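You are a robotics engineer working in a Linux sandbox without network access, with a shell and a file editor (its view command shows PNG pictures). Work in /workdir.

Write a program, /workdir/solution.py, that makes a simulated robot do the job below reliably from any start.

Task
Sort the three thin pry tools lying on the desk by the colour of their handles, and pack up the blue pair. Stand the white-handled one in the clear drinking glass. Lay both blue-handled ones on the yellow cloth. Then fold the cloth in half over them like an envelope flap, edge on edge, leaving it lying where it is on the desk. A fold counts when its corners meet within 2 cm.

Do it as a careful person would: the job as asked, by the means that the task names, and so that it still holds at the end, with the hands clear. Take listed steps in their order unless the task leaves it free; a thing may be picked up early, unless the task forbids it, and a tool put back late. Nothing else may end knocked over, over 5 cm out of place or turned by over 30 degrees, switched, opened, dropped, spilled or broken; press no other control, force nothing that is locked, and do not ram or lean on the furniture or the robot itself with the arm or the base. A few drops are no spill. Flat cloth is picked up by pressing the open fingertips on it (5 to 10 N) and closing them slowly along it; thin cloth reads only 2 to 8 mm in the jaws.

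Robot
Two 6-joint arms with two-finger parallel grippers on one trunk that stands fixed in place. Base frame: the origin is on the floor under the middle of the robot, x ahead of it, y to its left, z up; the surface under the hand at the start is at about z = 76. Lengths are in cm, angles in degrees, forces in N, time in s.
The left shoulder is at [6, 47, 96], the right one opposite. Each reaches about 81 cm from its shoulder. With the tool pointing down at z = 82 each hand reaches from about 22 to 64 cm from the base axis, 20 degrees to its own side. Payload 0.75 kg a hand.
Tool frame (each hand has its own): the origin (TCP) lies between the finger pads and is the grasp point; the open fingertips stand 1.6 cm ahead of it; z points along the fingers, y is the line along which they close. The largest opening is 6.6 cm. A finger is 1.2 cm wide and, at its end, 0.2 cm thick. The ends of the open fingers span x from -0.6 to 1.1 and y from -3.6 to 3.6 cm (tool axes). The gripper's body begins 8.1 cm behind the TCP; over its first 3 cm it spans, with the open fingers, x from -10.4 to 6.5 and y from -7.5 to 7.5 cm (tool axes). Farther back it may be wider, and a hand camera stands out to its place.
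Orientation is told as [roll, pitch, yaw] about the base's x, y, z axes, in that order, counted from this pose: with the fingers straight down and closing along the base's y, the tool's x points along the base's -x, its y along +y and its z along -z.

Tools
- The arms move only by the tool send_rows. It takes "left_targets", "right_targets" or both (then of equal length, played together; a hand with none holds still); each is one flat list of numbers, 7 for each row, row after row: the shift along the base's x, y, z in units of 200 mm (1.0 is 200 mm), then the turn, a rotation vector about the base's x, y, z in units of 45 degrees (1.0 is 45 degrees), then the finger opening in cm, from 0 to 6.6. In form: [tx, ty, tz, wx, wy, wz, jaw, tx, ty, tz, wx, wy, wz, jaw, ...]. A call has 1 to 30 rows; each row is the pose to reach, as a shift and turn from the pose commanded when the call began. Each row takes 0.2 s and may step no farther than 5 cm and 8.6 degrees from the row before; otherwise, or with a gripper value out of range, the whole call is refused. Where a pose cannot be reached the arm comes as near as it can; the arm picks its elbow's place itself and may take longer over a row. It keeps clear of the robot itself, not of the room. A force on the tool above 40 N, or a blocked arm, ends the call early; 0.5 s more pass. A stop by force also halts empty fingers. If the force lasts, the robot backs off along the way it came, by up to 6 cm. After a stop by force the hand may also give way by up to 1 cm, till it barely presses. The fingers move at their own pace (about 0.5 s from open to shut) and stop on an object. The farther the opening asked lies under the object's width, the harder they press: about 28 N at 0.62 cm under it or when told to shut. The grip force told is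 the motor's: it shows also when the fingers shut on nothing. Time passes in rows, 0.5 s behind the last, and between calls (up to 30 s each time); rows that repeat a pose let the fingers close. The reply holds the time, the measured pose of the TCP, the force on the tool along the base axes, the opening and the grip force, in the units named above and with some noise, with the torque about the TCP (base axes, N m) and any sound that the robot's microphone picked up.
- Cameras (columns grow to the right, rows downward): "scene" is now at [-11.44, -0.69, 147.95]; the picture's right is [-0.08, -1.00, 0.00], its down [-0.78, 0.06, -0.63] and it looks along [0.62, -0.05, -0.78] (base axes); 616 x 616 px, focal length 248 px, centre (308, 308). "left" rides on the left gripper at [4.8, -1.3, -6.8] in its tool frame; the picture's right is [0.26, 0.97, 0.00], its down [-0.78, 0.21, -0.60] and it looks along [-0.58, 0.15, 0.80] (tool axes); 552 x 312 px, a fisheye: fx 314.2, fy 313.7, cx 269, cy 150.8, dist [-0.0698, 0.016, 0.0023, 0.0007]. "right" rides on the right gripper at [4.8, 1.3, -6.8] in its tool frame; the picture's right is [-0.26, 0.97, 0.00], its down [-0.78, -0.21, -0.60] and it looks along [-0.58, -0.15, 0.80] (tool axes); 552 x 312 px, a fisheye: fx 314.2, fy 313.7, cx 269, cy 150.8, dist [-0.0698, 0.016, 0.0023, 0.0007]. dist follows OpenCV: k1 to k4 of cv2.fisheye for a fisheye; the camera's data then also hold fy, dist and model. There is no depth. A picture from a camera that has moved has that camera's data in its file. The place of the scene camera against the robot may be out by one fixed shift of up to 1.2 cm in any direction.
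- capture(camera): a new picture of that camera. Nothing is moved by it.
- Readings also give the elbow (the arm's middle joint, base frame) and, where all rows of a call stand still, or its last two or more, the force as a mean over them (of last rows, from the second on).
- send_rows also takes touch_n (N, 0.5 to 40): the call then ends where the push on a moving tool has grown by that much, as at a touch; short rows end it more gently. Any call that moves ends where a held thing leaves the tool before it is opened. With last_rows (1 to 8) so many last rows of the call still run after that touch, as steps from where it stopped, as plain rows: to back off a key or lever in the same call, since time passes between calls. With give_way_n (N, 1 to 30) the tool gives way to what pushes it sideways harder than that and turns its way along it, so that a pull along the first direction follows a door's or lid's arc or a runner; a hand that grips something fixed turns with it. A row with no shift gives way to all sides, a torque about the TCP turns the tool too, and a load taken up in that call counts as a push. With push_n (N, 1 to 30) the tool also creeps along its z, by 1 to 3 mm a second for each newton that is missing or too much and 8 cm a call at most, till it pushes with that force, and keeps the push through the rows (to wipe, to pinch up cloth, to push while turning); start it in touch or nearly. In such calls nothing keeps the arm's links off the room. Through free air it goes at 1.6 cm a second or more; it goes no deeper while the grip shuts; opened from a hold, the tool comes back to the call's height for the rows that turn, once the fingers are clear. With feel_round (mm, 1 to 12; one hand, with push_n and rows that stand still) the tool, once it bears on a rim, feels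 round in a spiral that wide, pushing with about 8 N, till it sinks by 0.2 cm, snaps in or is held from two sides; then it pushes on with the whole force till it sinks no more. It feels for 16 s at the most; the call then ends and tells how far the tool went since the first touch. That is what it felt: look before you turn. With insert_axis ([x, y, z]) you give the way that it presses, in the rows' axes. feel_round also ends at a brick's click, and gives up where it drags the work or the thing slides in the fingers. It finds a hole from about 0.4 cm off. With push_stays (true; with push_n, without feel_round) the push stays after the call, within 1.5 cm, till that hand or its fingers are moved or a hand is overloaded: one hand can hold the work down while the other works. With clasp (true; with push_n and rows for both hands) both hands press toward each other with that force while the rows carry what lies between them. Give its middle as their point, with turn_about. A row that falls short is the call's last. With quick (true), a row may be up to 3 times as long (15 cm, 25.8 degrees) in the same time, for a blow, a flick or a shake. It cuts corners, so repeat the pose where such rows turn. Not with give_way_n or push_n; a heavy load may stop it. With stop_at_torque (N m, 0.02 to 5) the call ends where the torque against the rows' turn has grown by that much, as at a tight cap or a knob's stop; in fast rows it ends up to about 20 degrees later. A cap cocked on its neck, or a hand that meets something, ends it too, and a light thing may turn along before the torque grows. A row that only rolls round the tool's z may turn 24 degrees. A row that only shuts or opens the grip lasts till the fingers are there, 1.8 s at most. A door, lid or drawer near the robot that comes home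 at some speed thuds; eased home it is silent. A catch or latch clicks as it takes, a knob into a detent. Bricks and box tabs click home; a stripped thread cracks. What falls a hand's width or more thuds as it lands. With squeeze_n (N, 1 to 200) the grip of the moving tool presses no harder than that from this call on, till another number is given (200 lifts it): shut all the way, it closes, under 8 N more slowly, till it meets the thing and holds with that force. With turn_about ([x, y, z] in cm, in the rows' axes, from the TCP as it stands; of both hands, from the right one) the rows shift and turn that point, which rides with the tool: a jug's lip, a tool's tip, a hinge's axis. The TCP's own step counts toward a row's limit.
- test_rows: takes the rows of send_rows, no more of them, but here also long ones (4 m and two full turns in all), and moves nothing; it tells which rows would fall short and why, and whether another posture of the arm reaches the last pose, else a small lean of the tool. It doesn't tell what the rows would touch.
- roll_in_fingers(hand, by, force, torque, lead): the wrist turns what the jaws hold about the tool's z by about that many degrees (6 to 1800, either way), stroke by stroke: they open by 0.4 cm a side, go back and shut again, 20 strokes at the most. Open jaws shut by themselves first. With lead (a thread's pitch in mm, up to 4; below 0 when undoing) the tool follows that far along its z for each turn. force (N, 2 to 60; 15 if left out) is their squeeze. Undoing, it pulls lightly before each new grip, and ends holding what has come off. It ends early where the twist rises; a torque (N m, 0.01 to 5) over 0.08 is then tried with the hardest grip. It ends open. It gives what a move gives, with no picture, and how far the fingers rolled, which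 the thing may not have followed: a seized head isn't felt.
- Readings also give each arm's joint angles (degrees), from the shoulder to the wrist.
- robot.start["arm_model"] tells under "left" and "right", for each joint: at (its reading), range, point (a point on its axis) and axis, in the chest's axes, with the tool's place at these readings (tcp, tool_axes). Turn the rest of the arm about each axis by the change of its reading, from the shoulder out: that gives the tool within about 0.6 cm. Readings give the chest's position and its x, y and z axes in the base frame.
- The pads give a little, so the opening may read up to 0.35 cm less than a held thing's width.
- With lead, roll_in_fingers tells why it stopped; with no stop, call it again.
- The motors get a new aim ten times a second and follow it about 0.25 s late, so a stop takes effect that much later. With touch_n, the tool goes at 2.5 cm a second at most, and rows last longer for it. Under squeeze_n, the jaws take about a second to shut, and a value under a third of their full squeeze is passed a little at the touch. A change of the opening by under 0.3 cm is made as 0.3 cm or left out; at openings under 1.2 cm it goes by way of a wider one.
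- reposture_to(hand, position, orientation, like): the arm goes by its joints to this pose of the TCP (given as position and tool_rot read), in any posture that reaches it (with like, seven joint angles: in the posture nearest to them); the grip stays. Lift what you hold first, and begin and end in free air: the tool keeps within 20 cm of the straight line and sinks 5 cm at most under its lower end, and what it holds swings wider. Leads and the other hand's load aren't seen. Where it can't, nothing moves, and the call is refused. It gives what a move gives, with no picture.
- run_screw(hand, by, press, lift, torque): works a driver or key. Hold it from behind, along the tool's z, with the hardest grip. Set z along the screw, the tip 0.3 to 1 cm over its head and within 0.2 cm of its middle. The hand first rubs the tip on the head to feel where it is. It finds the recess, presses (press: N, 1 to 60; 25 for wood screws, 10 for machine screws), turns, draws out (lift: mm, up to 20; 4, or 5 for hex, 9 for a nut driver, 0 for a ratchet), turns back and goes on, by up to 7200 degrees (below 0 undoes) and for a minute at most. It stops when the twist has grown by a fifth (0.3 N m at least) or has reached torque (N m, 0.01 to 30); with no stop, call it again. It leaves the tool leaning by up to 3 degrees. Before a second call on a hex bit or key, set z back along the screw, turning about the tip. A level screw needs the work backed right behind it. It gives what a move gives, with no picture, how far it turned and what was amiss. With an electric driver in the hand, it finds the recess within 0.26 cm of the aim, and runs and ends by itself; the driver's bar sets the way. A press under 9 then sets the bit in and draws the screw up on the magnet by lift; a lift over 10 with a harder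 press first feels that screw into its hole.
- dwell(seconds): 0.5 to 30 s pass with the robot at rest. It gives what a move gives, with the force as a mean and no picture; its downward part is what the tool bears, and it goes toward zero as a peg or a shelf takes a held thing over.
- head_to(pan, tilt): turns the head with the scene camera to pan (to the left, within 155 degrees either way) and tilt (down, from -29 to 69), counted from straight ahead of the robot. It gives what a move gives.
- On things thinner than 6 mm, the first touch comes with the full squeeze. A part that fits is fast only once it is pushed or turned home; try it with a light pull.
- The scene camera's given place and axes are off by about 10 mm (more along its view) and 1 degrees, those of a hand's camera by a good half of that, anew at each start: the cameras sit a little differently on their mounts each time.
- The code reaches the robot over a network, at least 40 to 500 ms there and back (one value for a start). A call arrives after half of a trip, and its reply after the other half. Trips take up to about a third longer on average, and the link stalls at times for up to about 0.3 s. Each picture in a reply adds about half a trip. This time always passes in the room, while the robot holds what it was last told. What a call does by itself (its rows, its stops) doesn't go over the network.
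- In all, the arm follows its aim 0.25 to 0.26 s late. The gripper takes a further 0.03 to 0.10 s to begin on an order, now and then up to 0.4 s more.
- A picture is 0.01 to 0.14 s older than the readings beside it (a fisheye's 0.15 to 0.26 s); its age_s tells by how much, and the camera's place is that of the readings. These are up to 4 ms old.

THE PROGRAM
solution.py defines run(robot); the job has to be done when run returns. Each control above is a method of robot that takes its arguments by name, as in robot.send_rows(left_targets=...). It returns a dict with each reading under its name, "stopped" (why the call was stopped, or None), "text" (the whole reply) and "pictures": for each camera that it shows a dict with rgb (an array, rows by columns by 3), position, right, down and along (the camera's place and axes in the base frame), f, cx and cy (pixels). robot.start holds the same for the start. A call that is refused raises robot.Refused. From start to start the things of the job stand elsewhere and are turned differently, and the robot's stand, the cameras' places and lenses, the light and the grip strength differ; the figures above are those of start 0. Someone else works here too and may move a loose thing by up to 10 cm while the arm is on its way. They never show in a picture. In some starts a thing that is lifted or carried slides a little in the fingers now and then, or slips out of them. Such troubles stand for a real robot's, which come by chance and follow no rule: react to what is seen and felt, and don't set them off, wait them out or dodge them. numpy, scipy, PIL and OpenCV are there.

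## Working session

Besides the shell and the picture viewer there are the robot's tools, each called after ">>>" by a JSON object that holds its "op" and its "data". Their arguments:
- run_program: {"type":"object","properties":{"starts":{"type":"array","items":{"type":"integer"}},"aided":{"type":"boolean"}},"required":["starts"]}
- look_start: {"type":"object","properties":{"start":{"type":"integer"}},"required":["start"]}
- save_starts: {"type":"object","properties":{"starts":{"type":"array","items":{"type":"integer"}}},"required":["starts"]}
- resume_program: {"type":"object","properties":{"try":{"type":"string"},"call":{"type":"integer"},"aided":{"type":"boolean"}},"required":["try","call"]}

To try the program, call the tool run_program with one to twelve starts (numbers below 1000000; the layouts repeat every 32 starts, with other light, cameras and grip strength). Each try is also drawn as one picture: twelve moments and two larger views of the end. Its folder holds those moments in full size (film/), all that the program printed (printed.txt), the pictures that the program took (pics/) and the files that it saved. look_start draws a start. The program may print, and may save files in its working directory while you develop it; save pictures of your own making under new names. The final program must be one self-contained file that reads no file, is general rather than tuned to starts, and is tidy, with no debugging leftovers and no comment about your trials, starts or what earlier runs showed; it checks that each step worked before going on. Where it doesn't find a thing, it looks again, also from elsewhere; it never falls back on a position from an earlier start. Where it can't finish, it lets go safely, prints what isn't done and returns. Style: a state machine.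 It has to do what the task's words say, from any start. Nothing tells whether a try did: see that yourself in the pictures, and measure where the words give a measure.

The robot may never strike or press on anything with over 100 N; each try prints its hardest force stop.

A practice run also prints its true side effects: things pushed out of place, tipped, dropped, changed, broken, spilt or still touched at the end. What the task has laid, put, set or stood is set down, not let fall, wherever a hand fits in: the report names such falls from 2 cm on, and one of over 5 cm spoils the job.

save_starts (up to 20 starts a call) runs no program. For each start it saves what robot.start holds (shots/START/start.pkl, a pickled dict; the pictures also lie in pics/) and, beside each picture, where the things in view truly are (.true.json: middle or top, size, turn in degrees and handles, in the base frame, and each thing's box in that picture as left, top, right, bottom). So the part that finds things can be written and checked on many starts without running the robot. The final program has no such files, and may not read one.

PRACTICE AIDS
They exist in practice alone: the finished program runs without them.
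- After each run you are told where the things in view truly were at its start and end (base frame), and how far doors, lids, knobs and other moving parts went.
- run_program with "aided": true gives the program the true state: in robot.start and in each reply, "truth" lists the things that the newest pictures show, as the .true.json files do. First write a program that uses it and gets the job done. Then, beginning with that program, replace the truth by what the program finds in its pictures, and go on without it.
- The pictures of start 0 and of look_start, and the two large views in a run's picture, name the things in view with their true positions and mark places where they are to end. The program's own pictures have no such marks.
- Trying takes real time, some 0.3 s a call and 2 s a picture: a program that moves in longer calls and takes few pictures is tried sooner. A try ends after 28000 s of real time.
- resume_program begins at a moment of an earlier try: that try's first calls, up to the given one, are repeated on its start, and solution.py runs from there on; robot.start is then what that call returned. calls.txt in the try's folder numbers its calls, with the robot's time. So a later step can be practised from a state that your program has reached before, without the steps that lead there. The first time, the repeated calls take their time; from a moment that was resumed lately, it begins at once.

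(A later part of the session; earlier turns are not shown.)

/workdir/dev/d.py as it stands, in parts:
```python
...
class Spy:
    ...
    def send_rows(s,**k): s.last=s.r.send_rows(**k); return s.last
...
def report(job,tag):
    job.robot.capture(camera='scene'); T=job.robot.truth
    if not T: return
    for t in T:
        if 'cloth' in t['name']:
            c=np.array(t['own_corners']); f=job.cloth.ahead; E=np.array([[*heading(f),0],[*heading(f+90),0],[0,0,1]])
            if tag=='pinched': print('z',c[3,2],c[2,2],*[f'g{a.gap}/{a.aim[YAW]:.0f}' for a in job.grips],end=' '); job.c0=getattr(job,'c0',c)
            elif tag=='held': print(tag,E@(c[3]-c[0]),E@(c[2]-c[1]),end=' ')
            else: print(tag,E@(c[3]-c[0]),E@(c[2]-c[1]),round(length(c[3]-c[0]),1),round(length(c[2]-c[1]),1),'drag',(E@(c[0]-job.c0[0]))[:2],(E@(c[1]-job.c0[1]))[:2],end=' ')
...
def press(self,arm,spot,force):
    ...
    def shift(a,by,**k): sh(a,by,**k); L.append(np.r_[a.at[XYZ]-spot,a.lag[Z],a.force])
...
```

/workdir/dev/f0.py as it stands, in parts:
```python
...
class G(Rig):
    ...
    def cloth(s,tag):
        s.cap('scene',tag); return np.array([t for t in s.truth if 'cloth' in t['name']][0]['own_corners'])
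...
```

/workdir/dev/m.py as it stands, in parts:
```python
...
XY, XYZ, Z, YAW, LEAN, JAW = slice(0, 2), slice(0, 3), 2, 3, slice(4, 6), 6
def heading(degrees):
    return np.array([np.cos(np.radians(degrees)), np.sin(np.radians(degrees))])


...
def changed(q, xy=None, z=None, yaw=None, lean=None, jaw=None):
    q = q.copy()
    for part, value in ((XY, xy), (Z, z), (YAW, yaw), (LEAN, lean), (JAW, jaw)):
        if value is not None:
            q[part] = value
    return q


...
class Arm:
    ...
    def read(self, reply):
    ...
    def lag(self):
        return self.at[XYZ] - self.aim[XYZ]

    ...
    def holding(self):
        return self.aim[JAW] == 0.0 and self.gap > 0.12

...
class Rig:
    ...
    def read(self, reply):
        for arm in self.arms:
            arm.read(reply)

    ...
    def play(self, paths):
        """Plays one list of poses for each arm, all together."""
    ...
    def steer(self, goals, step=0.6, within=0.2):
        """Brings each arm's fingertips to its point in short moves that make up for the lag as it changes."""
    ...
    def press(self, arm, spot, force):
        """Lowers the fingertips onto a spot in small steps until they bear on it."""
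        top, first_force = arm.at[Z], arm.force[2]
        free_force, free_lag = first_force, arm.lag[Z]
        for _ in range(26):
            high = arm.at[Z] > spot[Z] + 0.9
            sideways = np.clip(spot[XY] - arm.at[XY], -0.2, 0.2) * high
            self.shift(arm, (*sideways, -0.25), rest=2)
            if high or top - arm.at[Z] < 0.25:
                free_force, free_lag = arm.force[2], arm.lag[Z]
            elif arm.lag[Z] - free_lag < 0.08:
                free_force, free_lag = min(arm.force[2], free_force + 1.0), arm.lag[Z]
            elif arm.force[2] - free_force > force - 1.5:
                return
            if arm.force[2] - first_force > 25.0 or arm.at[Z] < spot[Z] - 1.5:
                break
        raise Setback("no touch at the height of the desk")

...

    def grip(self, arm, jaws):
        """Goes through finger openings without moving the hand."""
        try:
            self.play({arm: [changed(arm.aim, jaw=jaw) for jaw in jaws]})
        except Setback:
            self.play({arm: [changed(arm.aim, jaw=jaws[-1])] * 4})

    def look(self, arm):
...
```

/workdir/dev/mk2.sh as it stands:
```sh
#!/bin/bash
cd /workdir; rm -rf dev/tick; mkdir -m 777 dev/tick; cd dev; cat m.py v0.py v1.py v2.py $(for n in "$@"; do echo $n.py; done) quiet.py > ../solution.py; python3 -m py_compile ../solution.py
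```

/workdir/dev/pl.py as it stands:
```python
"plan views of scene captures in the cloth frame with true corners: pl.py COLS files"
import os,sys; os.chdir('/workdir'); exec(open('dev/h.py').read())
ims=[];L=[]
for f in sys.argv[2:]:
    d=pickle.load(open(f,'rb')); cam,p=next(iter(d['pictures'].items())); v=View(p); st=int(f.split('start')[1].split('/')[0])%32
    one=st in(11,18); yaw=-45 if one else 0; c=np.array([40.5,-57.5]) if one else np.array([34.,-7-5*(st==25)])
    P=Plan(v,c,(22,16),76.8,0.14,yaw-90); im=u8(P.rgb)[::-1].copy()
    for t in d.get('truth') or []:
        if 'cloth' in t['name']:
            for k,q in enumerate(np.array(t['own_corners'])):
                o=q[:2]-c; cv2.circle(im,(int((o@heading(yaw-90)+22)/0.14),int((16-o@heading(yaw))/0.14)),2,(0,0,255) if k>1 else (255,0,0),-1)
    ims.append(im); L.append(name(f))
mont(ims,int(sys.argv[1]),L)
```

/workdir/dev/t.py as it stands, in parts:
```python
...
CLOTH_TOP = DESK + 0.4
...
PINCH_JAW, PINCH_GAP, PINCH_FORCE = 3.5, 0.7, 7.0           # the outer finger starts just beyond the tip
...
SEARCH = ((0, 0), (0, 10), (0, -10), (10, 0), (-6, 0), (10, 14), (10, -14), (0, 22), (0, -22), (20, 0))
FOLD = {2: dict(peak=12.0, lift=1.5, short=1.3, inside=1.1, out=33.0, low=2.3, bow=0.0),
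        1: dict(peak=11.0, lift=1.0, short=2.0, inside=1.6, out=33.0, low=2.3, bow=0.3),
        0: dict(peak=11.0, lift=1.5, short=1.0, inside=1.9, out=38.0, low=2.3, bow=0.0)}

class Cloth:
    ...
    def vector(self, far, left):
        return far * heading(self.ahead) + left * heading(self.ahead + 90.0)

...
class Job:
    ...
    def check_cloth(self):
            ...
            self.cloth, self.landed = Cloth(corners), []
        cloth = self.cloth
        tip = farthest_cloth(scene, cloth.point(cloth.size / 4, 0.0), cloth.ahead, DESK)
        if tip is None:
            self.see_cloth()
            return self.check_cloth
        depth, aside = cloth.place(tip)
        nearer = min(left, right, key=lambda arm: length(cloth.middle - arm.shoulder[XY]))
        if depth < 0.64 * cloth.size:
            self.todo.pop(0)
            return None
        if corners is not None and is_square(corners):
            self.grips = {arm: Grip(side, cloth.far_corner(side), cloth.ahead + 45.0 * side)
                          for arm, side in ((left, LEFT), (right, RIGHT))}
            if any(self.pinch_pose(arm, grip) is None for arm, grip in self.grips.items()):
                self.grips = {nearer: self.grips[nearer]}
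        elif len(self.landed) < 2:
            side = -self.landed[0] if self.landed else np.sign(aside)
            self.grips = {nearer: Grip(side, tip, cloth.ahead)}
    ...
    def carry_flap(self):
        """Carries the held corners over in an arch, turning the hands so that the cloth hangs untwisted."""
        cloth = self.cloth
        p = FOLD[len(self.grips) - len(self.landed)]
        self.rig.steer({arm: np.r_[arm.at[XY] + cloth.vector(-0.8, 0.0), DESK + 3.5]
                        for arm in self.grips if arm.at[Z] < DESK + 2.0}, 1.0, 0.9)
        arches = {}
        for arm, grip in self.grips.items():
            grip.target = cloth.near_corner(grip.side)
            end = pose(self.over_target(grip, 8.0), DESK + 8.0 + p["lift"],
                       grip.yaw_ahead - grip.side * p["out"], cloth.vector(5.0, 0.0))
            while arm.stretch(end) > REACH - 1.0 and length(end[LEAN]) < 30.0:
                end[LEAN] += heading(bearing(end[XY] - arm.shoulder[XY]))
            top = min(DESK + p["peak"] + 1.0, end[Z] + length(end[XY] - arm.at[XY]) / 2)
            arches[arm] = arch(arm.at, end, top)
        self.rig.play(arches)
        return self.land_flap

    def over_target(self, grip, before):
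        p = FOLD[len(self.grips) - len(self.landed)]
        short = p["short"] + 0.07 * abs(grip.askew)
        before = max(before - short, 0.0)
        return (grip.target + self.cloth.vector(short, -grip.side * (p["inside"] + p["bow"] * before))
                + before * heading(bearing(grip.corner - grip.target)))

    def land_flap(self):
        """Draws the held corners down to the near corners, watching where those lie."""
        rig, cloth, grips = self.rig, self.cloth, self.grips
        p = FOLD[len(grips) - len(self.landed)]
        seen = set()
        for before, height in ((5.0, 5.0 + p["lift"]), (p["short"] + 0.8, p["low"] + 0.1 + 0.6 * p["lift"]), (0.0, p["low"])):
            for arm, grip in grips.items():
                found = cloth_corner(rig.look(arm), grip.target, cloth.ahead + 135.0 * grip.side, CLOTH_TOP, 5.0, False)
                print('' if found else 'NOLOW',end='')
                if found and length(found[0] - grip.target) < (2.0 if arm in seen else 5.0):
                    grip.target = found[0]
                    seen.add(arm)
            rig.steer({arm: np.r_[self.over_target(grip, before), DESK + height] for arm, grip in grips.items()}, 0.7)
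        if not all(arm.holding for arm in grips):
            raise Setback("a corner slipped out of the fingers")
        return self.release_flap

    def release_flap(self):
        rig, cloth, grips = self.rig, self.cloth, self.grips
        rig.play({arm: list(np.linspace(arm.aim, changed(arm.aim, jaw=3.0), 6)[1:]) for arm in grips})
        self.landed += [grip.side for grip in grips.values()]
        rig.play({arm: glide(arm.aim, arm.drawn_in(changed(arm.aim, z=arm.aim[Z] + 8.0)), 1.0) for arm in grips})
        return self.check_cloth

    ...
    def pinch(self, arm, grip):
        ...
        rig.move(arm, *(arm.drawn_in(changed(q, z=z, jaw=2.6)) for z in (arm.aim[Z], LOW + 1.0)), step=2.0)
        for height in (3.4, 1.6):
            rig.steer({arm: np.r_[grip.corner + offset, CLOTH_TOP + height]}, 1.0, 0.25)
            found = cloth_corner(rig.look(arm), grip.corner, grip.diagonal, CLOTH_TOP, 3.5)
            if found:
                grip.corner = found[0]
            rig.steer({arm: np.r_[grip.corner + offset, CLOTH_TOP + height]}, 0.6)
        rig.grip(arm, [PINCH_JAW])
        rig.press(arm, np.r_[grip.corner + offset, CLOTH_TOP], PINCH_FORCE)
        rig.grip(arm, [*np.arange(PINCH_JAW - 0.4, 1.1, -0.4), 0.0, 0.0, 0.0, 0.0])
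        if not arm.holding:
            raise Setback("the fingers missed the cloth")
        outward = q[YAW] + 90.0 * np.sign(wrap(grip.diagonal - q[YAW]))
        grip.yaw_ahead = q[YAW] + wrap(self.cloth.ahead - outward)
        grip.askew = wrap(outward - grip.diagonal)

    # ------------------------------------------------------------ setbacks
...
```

View /workdir/dev/a.png

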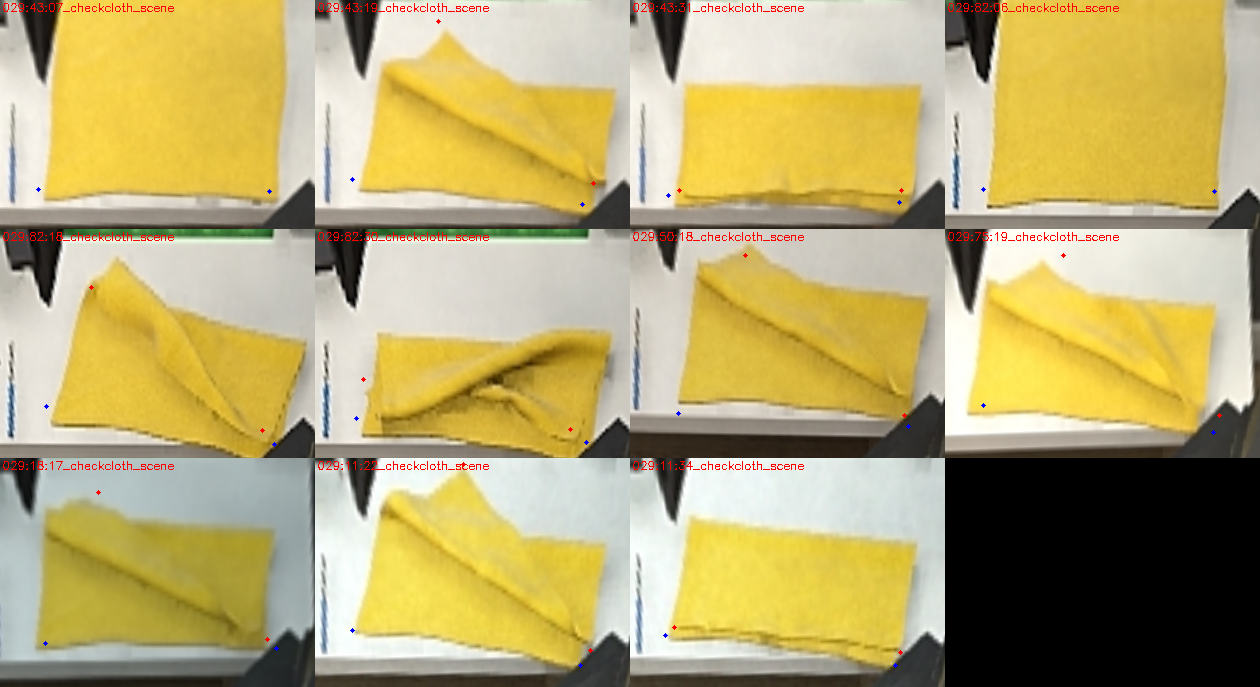

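```bash
cd /workdir && cat > solution.py <<'EOF'
import numpy as np
def run(robot):
    def S(tag,row):
        r=robot.send_rows(right_targets=row); k=[(v) for k,v in r.items() if 'out of reach' in k]
        print(tag,r['right_position'],r['right_tool_rot'],r['right_finger_gap'],str(k)[-50:])
    S('same',[0,0,0,0,0,0,0])
    S('unlean5',[0,0,0,0,5/45,0,0])
    S('jaw.6',[0,0,0,0,0,0,0.6])
    S('jaw3',[0,0,0,0,0,0,3])
    for i in range(6): S('back1',[-0.05,0,0,0,0,0,3])
    S('up',[0.2,0,0.1,0,0,0,3]); S('shut',[0,0,0.1,0,0,0,0]*5);  S('shut',[0,0,0.1,0,0,0,0]*5)
EOF
```

```text
(no output)
```

>>> {"op": "resume_program", "data": {"try": "029_start21", "call": 131}}

```text
start 21: the program ran to its end; ended at 168 s after 13 calls; force stops 0; side effects: cloth is still touched; picture: runs/032_start21/film.png
truly, at the start (base frame, cm): pry tool middle [30.3, 24.0, 76.4], turned -90.0 degrees; beaker top [49.1, 15.3, 77.2], turned -165.0 degrees; pry tool middle [30.3, 19.0, 76.4], turned -90.0 degrees; microfibre cloth middle [40.3, -7.3, 76.3], its own corners [[23.8, 9.7, 76.3], [23.5, -22.7, 76.4], [55.8, -23.5, 76.5], [56.0, 8.7, 76.7]], 100% lying open; pry tool middle [30.3, 14.0, 76.4], turned -90.0 degrees; right desk area top [40.2, -7.2, 76.0], turned -90.0 degrees; coin button middle [67.9, 27.0, 87.5], slid to -0.0 (shut 0.0, open 0.3); rinsing glass middle [49.1, 15.3, 80.6], turned -165.0 degrees; task lamp switch middle [54.6, -26.2, 78.8], slid to 0.0 (shut 0.0, open 0.7); nippers handle middle [60.3, 46.7, 76.7], turned to -0.0 degrees (shut 0.0, open 14.0); joystick middle [66.9, 14.8, 89.3], turned to -0.0 degrees (shut 0.0, open -12.0); blue nippers middle [63.2, 45.8, 76.7], turned -129.0 degrees; circuit board middle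 [65.9, 39.8, 76.9], turned -38.0 degrees; screen link lead middle [78.6, 31.4, 98.8]; video plug middle [69.1, 42.5, 76.8], turned -38.0 degrees; board power plug middle [70.2, 40.9, 76.7], turned -38.0 degrees
truly, at the end (base frame, cm): pry tool middle [30.3, 24.0, 76.4], turned -90.0 degrees; beaker top [48.8, 15.4, 77.2], turned -169.0 degrees; pry tool middle [30.3, 19.0, 76.4], turned -90.0 degrees; microfibre cloth middle [31.5, -4.0, 76.7], its own corners [[23.5, 11.4, 76.4], [25.4, -20.9, 76.4], [22.6, -17.8, 76.4], [26.6, 11.0, 78.1]], 51% lying open; pry tool middle [30.3, 14.0, 76.4], turned -90.0 degrees; right desk area top [40.2, -7.2, 76.0], turned -90.0 degrees; rinsing glass middle [48.8, 15.4, 80.6], turned -169.0 degrees; task lamp switch middle [54.6, -26.2, 78.8], slid to 0.0 (shut 0.0, open 0.7); start button middle [64.6, 7.4, 81.1], slid to -0.0 (shut 0.0, open 0.3); joystick middle [66.9, 14.8, 89.3], turned to -0.0 degrees (shut 0.0, open -12.0)
truly, parts that move: coin button slides from 0 (shut) to 3 (open) mm: -0 at the start, -0 to -0 on the way, -0 at the end; task lamp switch slides from 0 (shut) to 7 (open) mm: 0 at the start, 0 to 0 on the way, 0 at the end; nippers handle turns from 0 (shut) to 14 (open) degrees: -0 at the start, -0 to -0 on the way, -0 at the end; joystick turns from 0 (shut) to -12 (open) degrees: -0 at the start, -0 to -0 on the way, -0 at the end; start button slides from 0 (shut) to 3 (open) mm: -0 at the start, -0 to -0 on the way, -0 at the end
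same [26.85, -21.17, 79.85] [-5.3, 0.3, 122.1] 0.26 []
unlean5 [26.48, -21.27, 79.57] [-1.3, -2.0, 122.8] 0.26 []
jaw.6 [26.43, -21.06, 79.64] [-1.4, -2.1, 122.7] 0.7 m this posture; short by 0.0 cm and 4.0 degrees)"]
jaw3 [26.51, -21.12, 79.64] [-1.5, -2.0, 122.8] 2.99 []
back1 [25.43, -23.13, 78.32] [-0.5, -1.6, 122.9] 2.99 []
back1 [24.48, -23.33, 78.18] [-0.3, -1.5, 122.7] 2.99 []
back1 [23.5, -23.28, 78.23] [-0.3, -1.5, 122.6] 2.99 []
back1 [22.54, -23.32, 78.07] [-0.3, -1.5, 122.6] 2.99 []
back1 [22.38, -23.39, 78.02] [-0.3, -1.5, 122.6] 2.99 e robot's body; short by 0.8 cm and 0.0 degrees)"]
back1 [22.37, -23.4, 78.02] [-0.3, -1.5, 122.6] 2.99 e robot's body; short by 1.0 cm and 0.0 degrees)"]
up [25.67, -23.55, 79.41] [0.1, -1.5, 122.8] 2.99 []
shut [25.98, -23.52, 81.44] [0.3, -1.8, 122.8] 0.0 []
shut [26.12, -23.47, 83.58] [0.4, -1.9, 122.8] 0.0 []
```

```bash
cd /workdir
python3 - <<'EOF'
import re
m=open('dev/m.py').read()
m=m.replace("return self.aim[JAW] == 0.0 and self.gap > 0.12","return self.aim[JAW] == 0.0 and self.gap > 0.06")
m=m.replace('''    def grip(self, arm, jaws):
        """Goes through finger openings without moving the hand."""
        try:
            self.play({arm: [changed(arm.aim, jaw=jaw) for jaw in jaws]})
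        except Setback:
            self.play({arm: [changed(arm.aim, jaw=jaws[-1])] * 4})
''','''    def grip(self, arms, jaws):
        """Goes through finger openings without moving the hands, taking up again where a call ends early."""
        for first in range(len(jaws)):
            try:
                return self.play({arm: [changed(arm.aim, jaw=jaw) for jaw in jaws[first:]] for arm in arms})
            except Setback:
                if first == len(jaws) - 1:
                    raise
''')
m=m.replace('''        top, first_force = arm.at[Z], arm.force[2]
        free_force, free_lag = first_force, arm.lag[Z]
''','''        top, first_force = arm.at[Z], arm.force[2]
        free_force, free_lag, least_force = first_force, arm.lag[Z], np.inf
''').replace('''            if high or top - arm.at[Z] < 0.25:
''','''            least_force = min(least_force, arm.force[2])
            if arm.at[Z] > spot[Z] + 0.9 and arm.force[2] - least_force > 10.0:
                break
            if high or top - arm.at[Z] < 0.25:
''')
open('dev/m.py','w').write(m)
t=open('dev/t.py').read()
t=re.sub(r'rig\.grip\(arm, ',r'rig.grip([arm], ',t)
t=t.replace('''        rig.play({arm: list(np.linspace(arm.aim, changed(arm.aim, jaw=3.0), 6)[1:]) for arm in grips})
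''','''        rig.grip(grips, [0.6, 1.2, 1.8, 2.4, 3.0, 3.0])
''').replace("rig, cloth, grips = self.rig, self.cloth, self.grips\n        rig.grip(grips","rig, grips = self.rig, self.grips\n        rig.grip(grips")
t=t.replace("short=1.3, inside=1.1, out=33.0","short=1.2, inside=1.55, out=33.0").replace("short=1.0, inside=1.9, out=38.0","short=1.0, inside=1.3, out=38.0")
t=t.replace("grip.yaw_ahead - grip.side * p[\"out\"], cloth.vector(5.0, 0.0))","grip.yaw_ahead - grip.side * p[\"out\"] - grip.askew, cloth.vector(p.get('lean',3.0), 0.0))")
t=t.replace('''        short = p["short"] + 0.07 * abs(grip.askew)
        before = max(before - short, 0.0)
        return (grip.target + self.cloth.vector(short, -grip.side * (p["inside"] + p["bow"] * before))
''','''        short, inside = [p["short"], p["inside"]] + 2.0 * (heading(45.0 + grip.side * grip.askew) - heading(45.0))
        before = max(before - short, 0.0)
        return (grip.target + self.cloth.vector(short, -grip.side * (inside + p["bow"] * before))
''')
t=t.replace("                print('' if found else 'NOLOW',end='')\n","")
t=t.replace('''        if depth < 0.64 * cloth.size:
            self.todo.pop(0)
''','''        if depth < (0.64 if len(self.landed) == 2 else 0.56) * cloth.size:
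            self.todo.pop(0)
''')
t=t.replace('''        rig.press(arm, np.r_[grip.corner + offset, CLOTH_TOP], PINCH_FORCE)
''','''        try:
            rig.press(arm, np.r_[grip.corner + offset, CLOTH_TOP], PINCH_FORCE)
        except Setback:
            offset -= self.cloth.vector(0.0, 0.5 * grip.side)
            rig.shift(arm, (0.0, 0.0, 2.5))
            rig.steer({arm: np.r_[grip.corner + offset, CLOTH_TOP + 1.6]}, 0.6)
            rig.press(arm, np.r_[grip.corner + offset, CLOTH_TOP], PINCH_FORCE)
''')
open('dev/t.py','w').write(t)
d=open('dev/d.py').read()
d=d.replace("elif tag=='held': print(tag,E@(c[3]-c[0]),E@(c[2]-c[1]),end=' ')","elif tag=='held': print(tag,E@(c[3]-c[0]),E@(c[2]-c[1]),'lag',*[round((E@a.lag)[1],1) for a in job.grips],end=' ')")
open('dev/d.py','w').write(d)
EOF
cat > dev/p.py <<'EOF'
ONLY_FOLD=False
EOF
bash dev/mk2.sh t d p; grep -n "rig.grip" dev/t.py
```

```text
131:        rig.grip([arm], [1.3, 1.6, 2.0, 2.5, 3.5, 3.5])
171:        rig.grip([arm], [1.3, 1.6, 2.0, 2.0])
265:        rig.grip(grips, [0.6, 1.2, 1.8, 2.4, 3.0, 3.0])
390:        rig.grip([arm], [3.0, 2.0, 1.2, 0.0, 0.0, 0.0, 0.0])
452:        rig.grip([arm], [PINCH_JAW])
460:        rig.grip([arm], [*np.arange(PINCH_JAW - 0.4, 1.1, -0.4), 0.0, 0.0, 0.0, 0.0])
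477:                        self.rig.grip([arm], [3.0])
495:                self.rig.grip([arm], [1.3, 2.0, 3.0, 3.0])
```

>>> {"op": "run_program", "data": {"starts": [5,8,9,10,12,14,16,117], "aided": true}}

```text
start 5: the program ran to its end; ended at 388 s after 296 calls; force stops 0; side effects: none; picture: runs/033_start5/film.png
truly, at the start (base frame, cm): pry tool middle [30.3, 24.0, 76.4], turned -90.0 degrees; beaker top [45.7, 27.8, 77.2], turned -88.0 degrees; pry tool middle [30.3, 19.0, 76.4], turned -90.0 degrees; microfibre cloth middle [40.3, -7.3, 76.3], its own corners [[23.8, 9.7, 76.3], [23.5, -22.7, 76.4], [55.8, -23.5, 76.5], [56.0, 8.7, 76.7]], 100% lying open; pry tool middle [30.3, 14.0, 76.4], turned -90.0 degrees; right desk area top [40.2, -7.2, 76.0], turned -90.0 degrees; rinsing glass middle [45.7, 27.8, 80.6], turned -88.0 degrees; start button middle [64.6, 7.4, 81.1], slid to -0.0 (shut 0.0, open 0.3); task lamp switch middle [54.6, -26.2, 78.8], slid to 0.0 (shut 0.0, open 0.7); select button middle [67.5, 2.4, 81.1], slid to -0.0 (shut 0.0, open 0.3); joystick middle [66.9, 14.8, 89.3], turned to -0.0 degrees (shut 0.0, open -12.0); coin button middle [67.9, 27.0, 87.5], slid to -0.0 (shut 0.0, open 0.3); b button middle [72.7, 3.9, 85.8], slid to -0.0 (shut 0.0, open 0.3); arcade control panel middle [72.1, 8.9, 85.3], turned to -0.0 degrees (shut 0.0, open 75.0); nippers handle middle [60.3, 46.7, 76.7], turned to -0.0 degrees (shut 0.0, open 14.0); a button middle [74.9, 0.8, 86.0], slid to -0.0 (shut 0.0, open 0.3)
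truly, at the end (base frame, cm): pry tool middle [45.4, 28.9, 82.6], turned 85.0 degrees; beaker top [45.7, 27.8, 77.2], turned -88.0 degrees; microfibre cloth middle [32.2, -6.6, 76.7], its own corners [[24.6, 10.1, 76.3], [24.2, -22.3, 76.4], [23.6, -22.0, 77.4], [25.0, 10.0, 77.1]], 52% lying open; right desk area top [40.2, -7.2, 76.0], turned -90.0 degrees; rinsing glass middle [45.7, 27.8, 80.6], turned -88.0 degrees; task lamp switch middle [54.6, -26.2, 78.8], slid to 0.0 (shut 0.0, open 0.7); joystick middle [66.9, 14.8, 89.3], turned to -0.0 degrees (shut 0.0, open -12.0); nippers handle middle [60.3, 46.7, 76.7], turned to -0.0 degrees (shut 0.0, open 14.0); blue nippers middle [63.2, 45.8, 76.7], turned -129.0 degrees; circuit board middle [65.9, 39.8, 76.9], turned -38.0 degrees
truly, parts that move: start button slides from 0 (shut) to 3 (open) mm: -0 at the start, -0 to -0 on the way, -0 at the end; task lamp switch slides from 0 (shut) to 7 (open) mm: 0 at the start, 0 to 0 on the way, 0 at the end; select button slides from 0 (shut) to 3 (open) mm: -0 at the start, -0 to -0 on the way, -0 at the end; joystick turns from 0 (shut) to -12 (open) degrees: -0 at the start, -0 to -0 on the way, -0 at the end; coin button slides from 0 (shut) to 3 (open) mm: -0 at the start, -0 to -0 on the way, -0 at the end; b button slides from 0 (shut) to 3 (open) mm: -0 at the start, -0 to -0 on the way, -0 at the end; arcade control panel turns from 0 (shut) to 75 (open) degrees: -0 at the start, -0 to -0 on the way, -0 at the end; nippers handle turns from 0 (shut) to 14 (open) degrees: -0 at the start, -0 to -0 on the way, -0 at the end

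start 8: the program ran to its end; ended at 265 s after 216 calls; force stops 0; side effects: none; picture: runs/033_start8/film.png
truly, at the start (base frame, cm): pry tool middle [30.3, 24.0, 76.4], turned -90.0 degrees; beaker top [45.3, 22.7, 77.2], turned -12.0 degrees; pry tool middle [30.3, 19.0, 76.4], turned -90.0 degrees; microfibre cloth middle [40.3, -7.3, 76.3], its own corners [[23.8, 9.7, 76.3], [23.5, -22.7, 76.4], [55.8, -23.5, 76.5], [56.0, 8.8, 76.7]], 100% lying open; pry tool middle [30.3, 14.0, 76.4], turned -90.0 degrees; right desk area top [40.2, -7.2, 76.0], turned -90.0 degrees; rinsing glass middle [45.3, 22.7, 80.6], turned -12.0 degrees; coin button middle [67.9, 27.0, 87.5], slid to -0.0 (shut 0.0, open 0.3); joystick middle [66.9, 14.8, 89.3], turned to -0.0 degrees (shut 0.0, open -12.0); nippers handle middle [60.3, 46.7, 76.7], turned to -0.0 degrees (shut 0.0, open 14.0); task lamp switch middle [54.6, -26.2, 78.8], slid to 0.0 (shut 0.0, open 0.7); blue nippers middle [63.2, 45.8, 76.7], turned -129.0 degrees; circuit board middle [65.9, 39.8, 76.9], turned -38.0 degrees; screen link lead middle [78.6, 31.4, 98.8]; start button middle [64.6, 7.4, 81.1], slid to -0.0 (shut 0.0, open 0.3)
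truly, at the end (base frame, cm): pry tool middle [45.2, 23.9, 82.6], turned 43.0 degrees; beaker top [45.3, 22.7, 77.2], turned -12.0 degrees; pry tool middle [38.7, 16.0, 76.3], turned -90.0 degrees; microfibre cloth middle [40.3, -7.3, 76.3], its own corners [[23.8, 9.7, 76.3], [23.5, -22.7, 76.4], [55.8, -23.5, 76.5], [56.0, 8.8, 76.7]], 100% lying open; pry tool middle [33.6, -4.1, 76.8], turned 179.0 degrees; right desk area top [40.2, -7.2, 76.0], turned -90.0 degrees; rinsing glass middle [45.3, 22.7, 80.6], turned -12.0 degrees; task lamp switch middle [54.6, -26.2, 78.8], slid to 0.0 (shut 0.0, open 0.7); joystick middle [66.9, 14.8, 89.3], turned to -0.0 degrees (shut 0.0, open -12.0); nippers handle middle [60.3, 46.7, 76.7], turned to -0.0 degrees (shut 0.0, open 14.0); blue nippers middle [63.2, 45.8, 76.7], turned -129.0 degrees; wall lamp button middle [63.0, -61.1, 98.2], slid to -0.0 (shut 0.0, open 0.3); circuit board middle [65.9, 39.8, 76.9], turned -38.0 degrees
truly, parts that move: coin button slides from 0 (shut) to 3 (open) mm: -0 at the start, -0 to -0 on the way, -0 at the end; joystick turns from 0 (shut) to -12 (open) degrees: -0 at the start, -0 to -0 on the way, -0 at the end; nippers handle turns from 0 (shut) to 14 (open) degrees: -0 at the start, -0 to -0 on the way, -0 at the end; task lamp switch slides from 0 (shut) to 7 (open) mm: 0 at the start, 0 to 0 on the way, 0 at the end; start button slides from 0 (shut) to 3 (open) mm: -0 at the start, -0 to -0 on the way, -0 at the end; monitor power button slides from 0 (shut) to 2 (open) mm: -0 at the start, -0 to -0 on the way, -0 at the end; wall lamp button slides from 0 (shut) to 3 (open) mm: -0 at the start, -0 to -0 on the way, -0 at the end; select button slides from 0 (shut)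 to 3 (open) mm: -0 at the start, -0 to -0 on the way, -0 at the end

start 9: the program ran to its end; ended at 339 s after 183 calls; force stops 0; side effects: none; picture: runs/033_start9/film.png
truly, at the start (base frame, cm): pry tool middle [30.3, 24.0, 76.4], turned -90.0 degrees; beaker top [48.1, 24.9, 77.2], turned -79.0 degrees; pry tool middle [30.3, 19.0, 76.4], turned -90.0 degrees; microfibre cloth middle [40.3, -7.3, 76.3], its own corners [[23.8, 9.7, 76.3], [23.5, -22.7, 76.4], [55.8, -23.5, 76.5], [56.0, 8.7, 76.7]], 100% lying open; pry tool middle [30.3, 14.0, 76.4], turned -90.0 degrees; right desk area top [40.2, -7.2, 76.0], turned -90.0 degrees; rinsing glass middle [48.1, 24.9, 80.6], turned -79.0 degrees; coin button middle [67.9, 27.0, 87.5], slid to -0.0 (shut 0.0, open 0.3); joystick middle [66.9, 14.8, 89.3], turned to -0.0 degrees (shut 0.0, open -12.0); start button middle [64.6, 7.4, 81.1], slid to -0.0 (shut 0.0, open 0.3); circuit board middle [65.9, 39.8, 76.9], turned -38.0 degrees; task lamp switch middle [54.6, -26.2, 78.8], slid to 0.0 (shut 0.0, open 0.7); nippers handle middle [60.3, 46.7, 76.7], turned to -0.0 degrees (shut 0.0, open 14.0); blue nippers middle [63.2, 45.8, 76.7], turned -129.0 degrees; arcade control panel middle [72.1, 8.9, 85.3], turned to -0.0 degrees (shut 0.0, open 75.0); screen link lead middle [78.6, 31.4, 98.8]
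truly, at the end (base frame, cm): pry tool middle [48.1, 26.2, 82.6], turned 170.0 degrees; beaker top [48.1, 24.9, 77.2], turned -79.0 degrees; pry tool middle [30.3, 19.0, 76.4], turned -90.0 degrees; microfibre cloth middle [40.3, -7.3, 76.3], its own corners [[23.8, 9.7, 76.3], [23.5, -22.7, 76.4], [55.8, -23.5, 76.5], [56.0, 8.7, 76.7]], 100% lying open; pry tool middle [30.3, 14.0, 76.4], turned -90.0 degrees; right desk area top [40.2, -7.2, 76.0], turned -90.0 degrees; rinsing glass middle [48.1, 24.9, 80.6], turned -79.0 degrees; task lamp switch middle [54.6, -26.2, 78.8], slid to 0.0 (shut 0.0, open 0.7); coin button middle [67.9, 27.0, 87.5], slid to -0.0 (shut 0.0, open 0.3); joystick middle [66.9, 14.8, 89.3], turned to -0.0 degrees (shut 0.0, open -12.0); nippers handle middle [60.3, 46.7, 76.7], turned to -0.0 degrees (shut 0.0, open 14.0); blue nippers middle [63.2, 45.8, 76.7], turned -129.0 degrees; circuit board middle [65.9, 39.8, 76.9], turned -38.0 degrees
truly, parts that move: coin button slides from 0 (shut) to 3 (open) mm: -0 at the start, -0 to -0 on the way, -0 at the end; joystick turns from 0 (shut) to -12 (open) degrees: -0 at the start, -0 to -0 on the way, -0 at the end; start button slides from 0 (shut) to 3 (open) mm: -0 at the start, -0 to -0 on the way, -0 at the end; task lamp switch slides from 0 (shut) to 7 (open) mm: 0 at the start, 0 to 0 on the way, 0 at the end; nippers handle turns from 0 (shut) to 14 (open) degrees: -0 at the start, -0 to -0 on the way, -0 at the end; arcade control panel turns from 0 (shut) to 75 (open) degrees: -0 at the start, -0 to -0 on the way, -0 at the end; wall lamp button slides from 0 (shut) to 3 (open) mm: -0 at the start, -0 to -0 on the way, -0 at the end; select button slides from 0 (shut)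 to 3 (open) mm: -0 at the start, -0 to -0 on the way, -0 at the end

start 10: the program ran to its end; ended at 316 s after 297 calls; force stops 0; side effects: none; picture: runs/033_start10/film.png
truly, at the start (base frame, cm): pry tool middle [30.3, 24.0, 76.4], turned -90.0 degrees; beaker top [45.4, 18.0, 77.2], turned -37.0 degrees; pry tool middle [30.3, 19.0, 76.4], turned -90.0 degrees; microfibre cloth middle [40.3, -7.3, 76.3], its own corners [[23.8, 9.7, 76.3], [23.5, -22.7, 76.4], [55.8, -23.5, 76.5], [56.0, 8.7, 76.7]], 100% lying open; pry tool middle [30.3, 14.0, 76.4], turned -90.0 degrees; right desk area top [40.2, -7.2, 76.0], turned -90.0 degrees; rinsing glass middle [45.4, 18.0, 80.6], turned -37.0 degrees; task lamp switch middle [54.6, -26.2, 78.8], slid to 0.0 (shut 0.0, open 0.7); coin button middle [67.9, 27.0, 87.5], slid to -0.0 (shut 0.0, open 0.3); joystick middle [66.9, 14.8, 89.3], turned to -0.0 degrees (shut 0.0, open -12.0); select button middle [67.5, 2.4, 81.1], slid to -0.0 (shut 0.0, open 0.3); nippers handle middle [60.3, 46.7, 76.7], turned to -0.0 degrees (shut 0.0, open 14.0); blue nippers middle [63.2, 45.8, 76.7], turned -129.0 degrees; circuit board middle [65.9, 39.8, 76.9], turned -38.0 degrees; b button middle [72.7, 3.9, 85.8], slid to -0.0 (shut 0.0, open 0.3); screen link lead middle [78.6, 31.4, 98.8]
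truly, at the end (base frame, cm): pry tool middle [46.0, 19.0, 82.6], turned 123.0 degrees; beaker top [45.4, 18.0, 77.2], turned -37.0 degrees; microfibre cloth middle [32.5, -6.8, 76.6], its own corners [[24.5, 9.6, 76.3], [24.5, -22.7, 76.4], [24.6, -22.0, 77.4], [25.4, 9.8, 77.0]], 51% lying open; right desk area top [40.2, -7.2, 76.0], turned -90.0 degrees; rinsing glass middle [45.4, 18.0, 80.6], turned -37.0 degrees; task lamp switch middle [54.6, -26.2, 78.8], slid to 0.0 (shut 0.0, open 0.7); joystick middle [66.9, 14.8, 89.3], turned to -0.0 degrees (shut 0.0, open -12.0); nippers handle middle [60.3, 46.7, 76.7], turned to -0.0 degrees (shut 0.0, open 14.0); blue nippers middle [63.2, 45.8, 76.7], turned -129.0 degrees; circuit board middle [65.9, 39.8, 76.9], turned -38.0 degrees
truly, parts that move: task lamp switch slides from 0 (shut) to 7 (open) mm: 0 at the start, 0 to 0 on the way, 0 at the end; coin button slides from 0 (shut) to 3 (open) mm: -0 at the start, -0 to -0 on the way, -0 at the end; joystick turns from 0 (shut) to -12 (open) degrees: -0 at the start, -0 to -0 on the way, -0 at the end; select button slides from 0 (shut) to 3 (open) mm: -0 at the start, -0 to -0 on the way, -0 at the end; nippers handle turns from 0 (shut) to 14 (open) degrees: -0 at the start, -0 to -0 on the way, -0 at the end; b button slides from 0 (shut) to 3 (open) mm: -0 at the start, -0 to -0 on the way, -0 at the end; a button slides from 0 (shut) to 3 (open) mm: -0 at the start, -0 to -0 on the way, -0 at the end; r button slides from 0 (shut) to 3 (open) mm: -0 at the start, -0 to -0 on the way, -0 at the end

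start 12: the program ran to its end; ended at 410 s after 294 calls; force stops 0; side effects: none; picture: runs/033_start12/film.png
truly, at the start (base frame, cm): pry tool middle [30.3, 24.0, 76.4], turned -90.0 degrees; beaker top [42.8, 23.3, 77.2], turned -176.0 degrees; pry tool middle [30.3, 19.0, 76.4], turned -90.0 degrees; microfibre cloth middle [40.3, -7.3, 76.3], its own corners [[23.8, 9.7, 76.3], [23.5, -22.7, 76.4], [55.8, -23.5, 76.5], [56.0, 8.7, 76.7]], 100% lying open; pry tool middle [30.3, 14.0, 76.4], turned -90.0 degrees; right desk area top [40.2, -7.2, 76.0], turned -90.0 degrees; rinsing glass middle [42.8, 23.3, 80.6], turned -176.0 degrees; coin button middle [67.9, 27.0, 87.5], slid to -0.0 (shut 0.0, open 0.3); joystick middle [66.9, 14.8, 89.3], turned to -0.0 degrees (shut 0.0, open -12.0); nippers handle middle [60.3, 46.7, 76.7], turned to -0.0 degrees (shut 0.0, open 14.0); circuit board middle [65.9, 39.8, 76.9], turned -38.0 degrees; screen link lead middle [78.6, 31.4, 98.8]; blue nippers middle [63.2, 45.8, 76.7], turned -129.0 degrees; start button middle [64.6, 7.4, 81.1], slid to -0.0 (shut 0.0, open 0.3); arcade control panel middle [72.1, 8.9, 85.3], turned to -0.0 degrees (shut 0.0, open 75.0); video plug middle [69.1, 42.5, 76.8], turned -38.0 degrees
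truly, at the end (base frame, cm): pry tool middle [42.7, 24.5, 82.6], turned 51.0 degrees; beaker top [42.8, 23.3, 77.2], turned -176.0 degrees; microfibre cloth middle [32.5, -6.6, 76.7], its own corners [[24.8, 9.9, 76.3], [24.5, -22.4, 76.4], [23.8, -21.8, 77.3], [25.6, 10.1, 76.9]], 52% lying open; right desk area top [40.2, -7.2, 76.0], turned -90.0 degrees; rinsing glass middle [42.8, 23.3, 80.6], turned -176.0 degrees; task lamp switch middle [54.6, -26.2, 78.8], slid to 0.0 (shut 0.0, open 0.7); joystick middle [66.9, 14.8, 89.3], turned to -0.0 degrees (shut 0.0, open -12.0); blue nippers middle [63.2, 45.8, 76.7], turned -129.0 degrees; circuit board middle [65.9, 39.8, 76.9], turned -38.0 degrees
truly, parts that move: coin button slides from 0 (shut) to 3 (open) mm: -0 at the start, -0 to -0 on the way, -0 at the end; joystick turns from 0 (shut) to -12 (open) degrees: -0 at the start, -0 to -0 on the way, -0 at the end; nippers handle turns from 0 (shut) to 14 (open) degrees: -0 at the start, -0 to -0 on the way, -0 at the end; start button slides from 0 (shut) to 3 (open) mm: -0 at the start, -0 to -0 on the way, -0 at the end; arcade control panel turns from 0 (shut) to 75 (open) degrees: -0 at the start, -0 to -0 on the way, -0 at the end; task lamp switch slides from 0 (shut) to 7 (open) mm: 0 at the start, 0 to 0 on the way, 0 at the end; select button slides from 0 (shut) to 3 (open) mm: -0 at the start, -0 to -0 on the way, -0 at the end; b button slides from 0 (shut) to 3 (open) mm: -0 at the start, -0 to -0 on the way, -0 at the end

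start 14: the program ran to its end; ended at 313 s after 299 calls; force stops 0; side effects: none; picture: runs/033_start14/film.png
truly, at the start (base frame, cm): pry tool middle [30.3, 24.0, 76.4], turned -90.0 degrees; beaker top [48.7, 27.8, 77.2], turned 165.0 degrees; pry tool middle [30.3, 19.0, 76.4], turned -90.0 degrees; microfibre cloth middle [40.3, -7.3, 76.3], its own corners [[23.8, 9.7, 76.3], [23.5, -22.7, 76.4], [55.8, -23.5, 76.5], [56.0, 8.7, 76.7]], 100% lying open; pry tool middle [30.3, 14.0, 76.4], turned -90.0 degrees; right desk area top [40.2, -7.2, 76.0], turned -90.0 degrees; rinsing glass middle [48.7, 27.8, 80.6], turned 165.0 degrees; coin button middle [67.9, 27.0, 87.5], slid to -0.0 (shut 0.0, open 0.3); joystick middle [66.9, 14.8, 89.3], turned to -0.0 degrees (shut 0.0, open -12.0); task lamp switch middle [54.6, -26.2, 78.8], slid to 0.0 (shut 0.0, open 0.7); start button middle [64.6, 7.4, 81.1], slid to -0.0 (shut 0.0, open 0.3); select button middle [67.5, 2.4, 81.1], slid to -0.0 (shut 0.0, open 0.3); screen link lead middle [78.6, 31.4, 98.8]; nippers handle middle [60.3, 46.7, 76.7], turned to -0.0 degrees (shut 0.0, open 14.0); circuit board middle [65.9, 39.8, 76.9], turned -38.0 degrees; blue nippers middle [63.2, 45.8, 76.7], turned -129.0 degrees
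truly, at the end (base frame, cm): pry tool middle [49.1, 28.9, 82.6], turned 143.0 degrees; beaker top [48.7, 27.8, 77.2], turned 165.0 degrees; microfibre cloth middle [32.1, -6.9, 76.7], its own corners [[24.6, 9.8, 76.3], [24.0, -22.6, 76.4], [23.3, -22.0, 77.0], [25.3, 9.9, 77.1]], 52% lying open; right desk area top [40.2, -7.2, 76.0], turned -90.0 degrees; rinsing glass middle [48.7, 27.8, 80.6], turned 165.0 degrees; task lamp switch middle [54.6, -26.2, 78.8], slid to 0.0 (shut 0.0, open 0.7); joystick middle [66.9, 14.8, 89.3], turned to -0.0 degrees (shut 0.0, open -12.0); nippers handle middle [60.3, 46.7, 76.7], turned to -0.0 degrees (shut 0.0, open 14.0); blue nippers middle [63.2, 45.8, 76.7], turned -129.0 degrees; circuit board middle [65.9, 39.8, 76.9], turned -38.0 degrees
truly, parts that move: coin button slides from 0 (shut) to 3 (open) mm: -0 at the start, -0 to -0 on the way, -0 at the end; joystick turns from 0 (shut) to -12 (open) degrees: -0 at the start, -0 to -0 on the way, -0 at the end; task lamp switch slides from 0 (shut) to 7 (open) mm: 0 at the start, 0 to 0 on the way, 0 at the end; start button slides from 0 (shut) to 3 (open) mm: -0 at the start, -0 to -0 on the way, -0 at the end; select button slides from 0 (shut) to 3 (open) mm: -0 at the start, -0 to -0 on the way, -0 at the end; nippers handle turns from 0 (shut) to 14 (open) degrees: -0 at the start, -0 to -0 on the way, -0 at the end; b button slides from 0 (shut) to 3 (open) mm: -0 at the start, -0 to -0 on the way, -0 at the end; a button slides from 0 (shut) to 3 (open) mm: -0 at the start, -0 to -0 on the way, -0 at the end

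start 16: the program ran to its end; ended at 90 s after 63 calls; force stops 0; side effects: none; picture: runs/033_start16/film.png
truly, at the start (base frame, cm): pry tool middle [30.3, 24.0, 76.4], turned -90.0 degrees; pry tool middle [30.3, 19.0, 76.4], turned -90.0 degrees; microfibre cloth middle [40.3, -7.3, 76.3], its own corners [[23.8, 9.7, 76.3], [23.5, -22.7, 76.4], [55.8, -23.5, 76.5], [56.0, 8.8, 76.7]], 100% lying open; pry tool middle [30.3, 14.0, 76.4], turned -90.0 degrees; right desk area top [40.2, -7.2, 76.0], turned -90.0 degrees; rinsing glass middle [45.5, 28.1, 80.6], turned 105.0 degrees; joystick middle [66.9, 14.8, 89.3], turned to -0.0 degrees (shut 0.0, open -12.0); coin button middle [67.9, 27.0, 87.5], slid to -0.0 (shut 0.0, open 0.3); start button middle [64.6, 7.4, 81.1], slid to -0.0 (shut 0.0, open 0.3); task lamp switch middle [54.6, -26.2, 78.8], slid to 0.0 (shut 0.0, open 0.7); arcade control panel middle [72.1, 8.9, 85.3], turned to -0.0 degrees (shut 0.0, open 75.0); nippers handle middle [60.3, 46.7, 76.7], turned to -0.0 degrees (shut 0.0, open 14.0); circuit board middle [65.9, 39.8, 76.9], turned -38.0 degrees; blue nippers middle [63.2, 45.8, 76.7], turned -129.0 degrees; select button middle [67.5, 2.5, 81.1], slid to -0.0 (shut 0.0, open 0.3); screen link lead middle [78.6, 31.4, 98.8]
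truly, at the end (base frame, cm): pry tool middle [30.3, 24.0, 76.4], turned -90.0 degrees; beaker top [46.1, 28.7, 77.2], turned 106.0 degrees; pry tool middle [30.3, 19.0, 76.4], turned -90.0 degrees; microfibre cloth middle [40.3, -7.3, 76.3], its own corners [[23.8, 9.7, 76.3], [23.5, -22.7, 76.4], [55.8, -23.5, 76.5], [56.0, 8.8, 76.7]], 100% lying open; pry tool middle [30.3, 14.0, 76.4], turned -90.0 degrees; right desk area top [40.2, -7.2, 76.0], turned -90.0 degrees; rinsing glass middle [46.1, 28.7, 80.6], turned 106.0 degrees; coin button middle [67.9, 27.0, 87.5], slid to -0.0 (shut 0.0, open 0.3); joystick middle [66.9, 14.8, 89.3], turned to -0.0 degrees (shut 0.0, open -12.0); nippers handle middle [60.3, 46.7, 76.7], turned to -0.0 degrees (shut 0.0, open 14.0); blue nippers middle [63.2, 45.8, 76.7], turned -129.0 degrees; circuit board middle [65.9, 39.8, 76.9], turned -38.0 degrees
truly, parts that move: joystick turns from 0 (shut) to -12 (open) degrees: -0 at the start, -0 to -0 on the way, -0 at the end; coin button slides from 0 (shut) to 3 (open) mm: -0 at the start, -0 to -0 on the way, -0 at the end; start button slides from 0 (shut) to 3 (open) mm: -0 at the start, -0 to -0 on the way, -0 at the end; task lamp switch slides from 0 (shut) to 7 (open) mm: 0 at the start, 0 to 0 on the way, 0 at the end; arcade control panel turns from 0 (shut) to 75 (open) degrees: -0 at the start, -0 to -0 on the way, -0 at the end; nippers handle turns from 0 (shut) to 14 (open) degrees: -0 at the start, -0 to -0 on the way, -0 at the end; select button slides from 0 (shut) to 3 (open) mm: -0 at the start, -0 to -0 on the way, -0 at the end; monitor power button slides from 0 (shut) to 2 (open) mm: -0 at the start, -0 to -0 on the way, -0 at the end

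start 117: the program ran to its end; ended at 331 s after 224 calls; force stops 0; side effects: none; picture: runs/033_start117/film.png
truly, at the start (base frame, cm): pry tool middle [30.3, 24.0, 76.4], turned -90.0 degrees; pry tool middle [30.3, 19.0, 76.4], turned -90.0 degrees; microfibre cloth middle [40.3, -7.3, 76.3], its own corners [[23.8, 9.7, 76.3], [23.5, -22.7, 76.4], [55.8, -23.5, 76.5], [56.0, 8.7, 76.7]], 100% lying open; pry tool middle [30.3, 14.0, 76.4], turned -90.0 degrees; right desk area top [40.2, -7.2, 76.0], turned -90.0 degrees; rinsing glass middle [49.1, 15.3, 80.6], turned -165.0 degrees; joystick middle [66.9, 14.8, 89.3], turned to -0.0 degrees (shut 0.0, open -12.0); coin button middle [67.9, 27.0, 87.5], slid to -0.0 (shut 0.0, open 0.3); start button middle [64.6, 7.4, 81.1], slid to -0.0 (shut 0.0, open 0.3); arcade control panel middle [72.1, 8.9, 85.3], turned to -0.0 degrees (shut 0.0, open 75.0); select button middle [67.5, 2.4, 81.1], slid to -0.0 (shut 0.0, open 0.3); task lamp switch middle [54.6, -26.2, 78.8], slid to 0.0 (shut 0.0, open 0.7); b button middle [72.7, 3.9, 85.8], slid to -0.0 (shut 0.0, open 0.3); screen link lead middle [78.6, 31.4, 98.8]
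truly, at the end (base frame, cm): pry tool middle [48.3, 16.1, 82.7], turned 130.0 degrees; beaker top [48.3, 14.5, 77.2], turned -160.0 degrees; pry tool middle [33.0, -6.2, 76.8], turned 179.0 degrees; microfibre cloth middle [40.3, -7.3, 76.3], its own corners [[23.8, 9.7, 76.3], [23.5, -22.7, 76.4], [55.8, -23.5, 76.5], [56.0, 8.7, 76.7]], 100% lying open; pry tool middle [30.8, 13.7, 76.3], turned -90.0 degrees; right desk area top [40.2, -7.2, 76.0], turned -90.0 degrees; rinsing glass middle [48.3, 14.5, 80.6], turned -160.0 degrees; joystick middle [66.9, 14.8, 89.3], turned to -0.0 degrees (shut 0.0, open -12.0); nippers handle middle [60.3, 46.7, 76.7], turned to -0.0 degrees (shut 0.0, open 14.0); blue nippers middle [63.2, 45.8, 76.7], turned -129.0 degrees; circuit board middle [65.9, 39.8, 76.9], turned -38.0 degrees
truly, parts that move: joystick turns from 0 (shut) to -12 (open) degrees: -0 at the start, -0 to -0 on the way, -0 at the end; coin button slides from 0 (shut) to 3 (open) mm: -0 at the start, -0 to -0 on the way, -0 at the end; start button slides from 0 (shut) to 3 (open) mm: -0 at the start, -0 to -0 on the way, -0 at the end; arcade control panel turns from 0 (shut) to 75 (open) degrees: -0 at the start, -0 to -0 on the way, -0 at the end; select button slides from 0 (shut) to 3 (open) mm: -0 at the start, -0 to -0 on the way, -0 at the end; task lamp switch slides from 0 (shut) to 7 (open) mm: 0 at the start, 0 to 0 on the way, 0 at the end; b button slides from 0 (shut) to 3 (open) mm: -0 at the start, -0 to -0 on the way, -0 at the end; nippers handle turns from 0 (shut) to 14 (open) degrees: -0 at the start, -0 to -0 on the way, -0 at the end
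```

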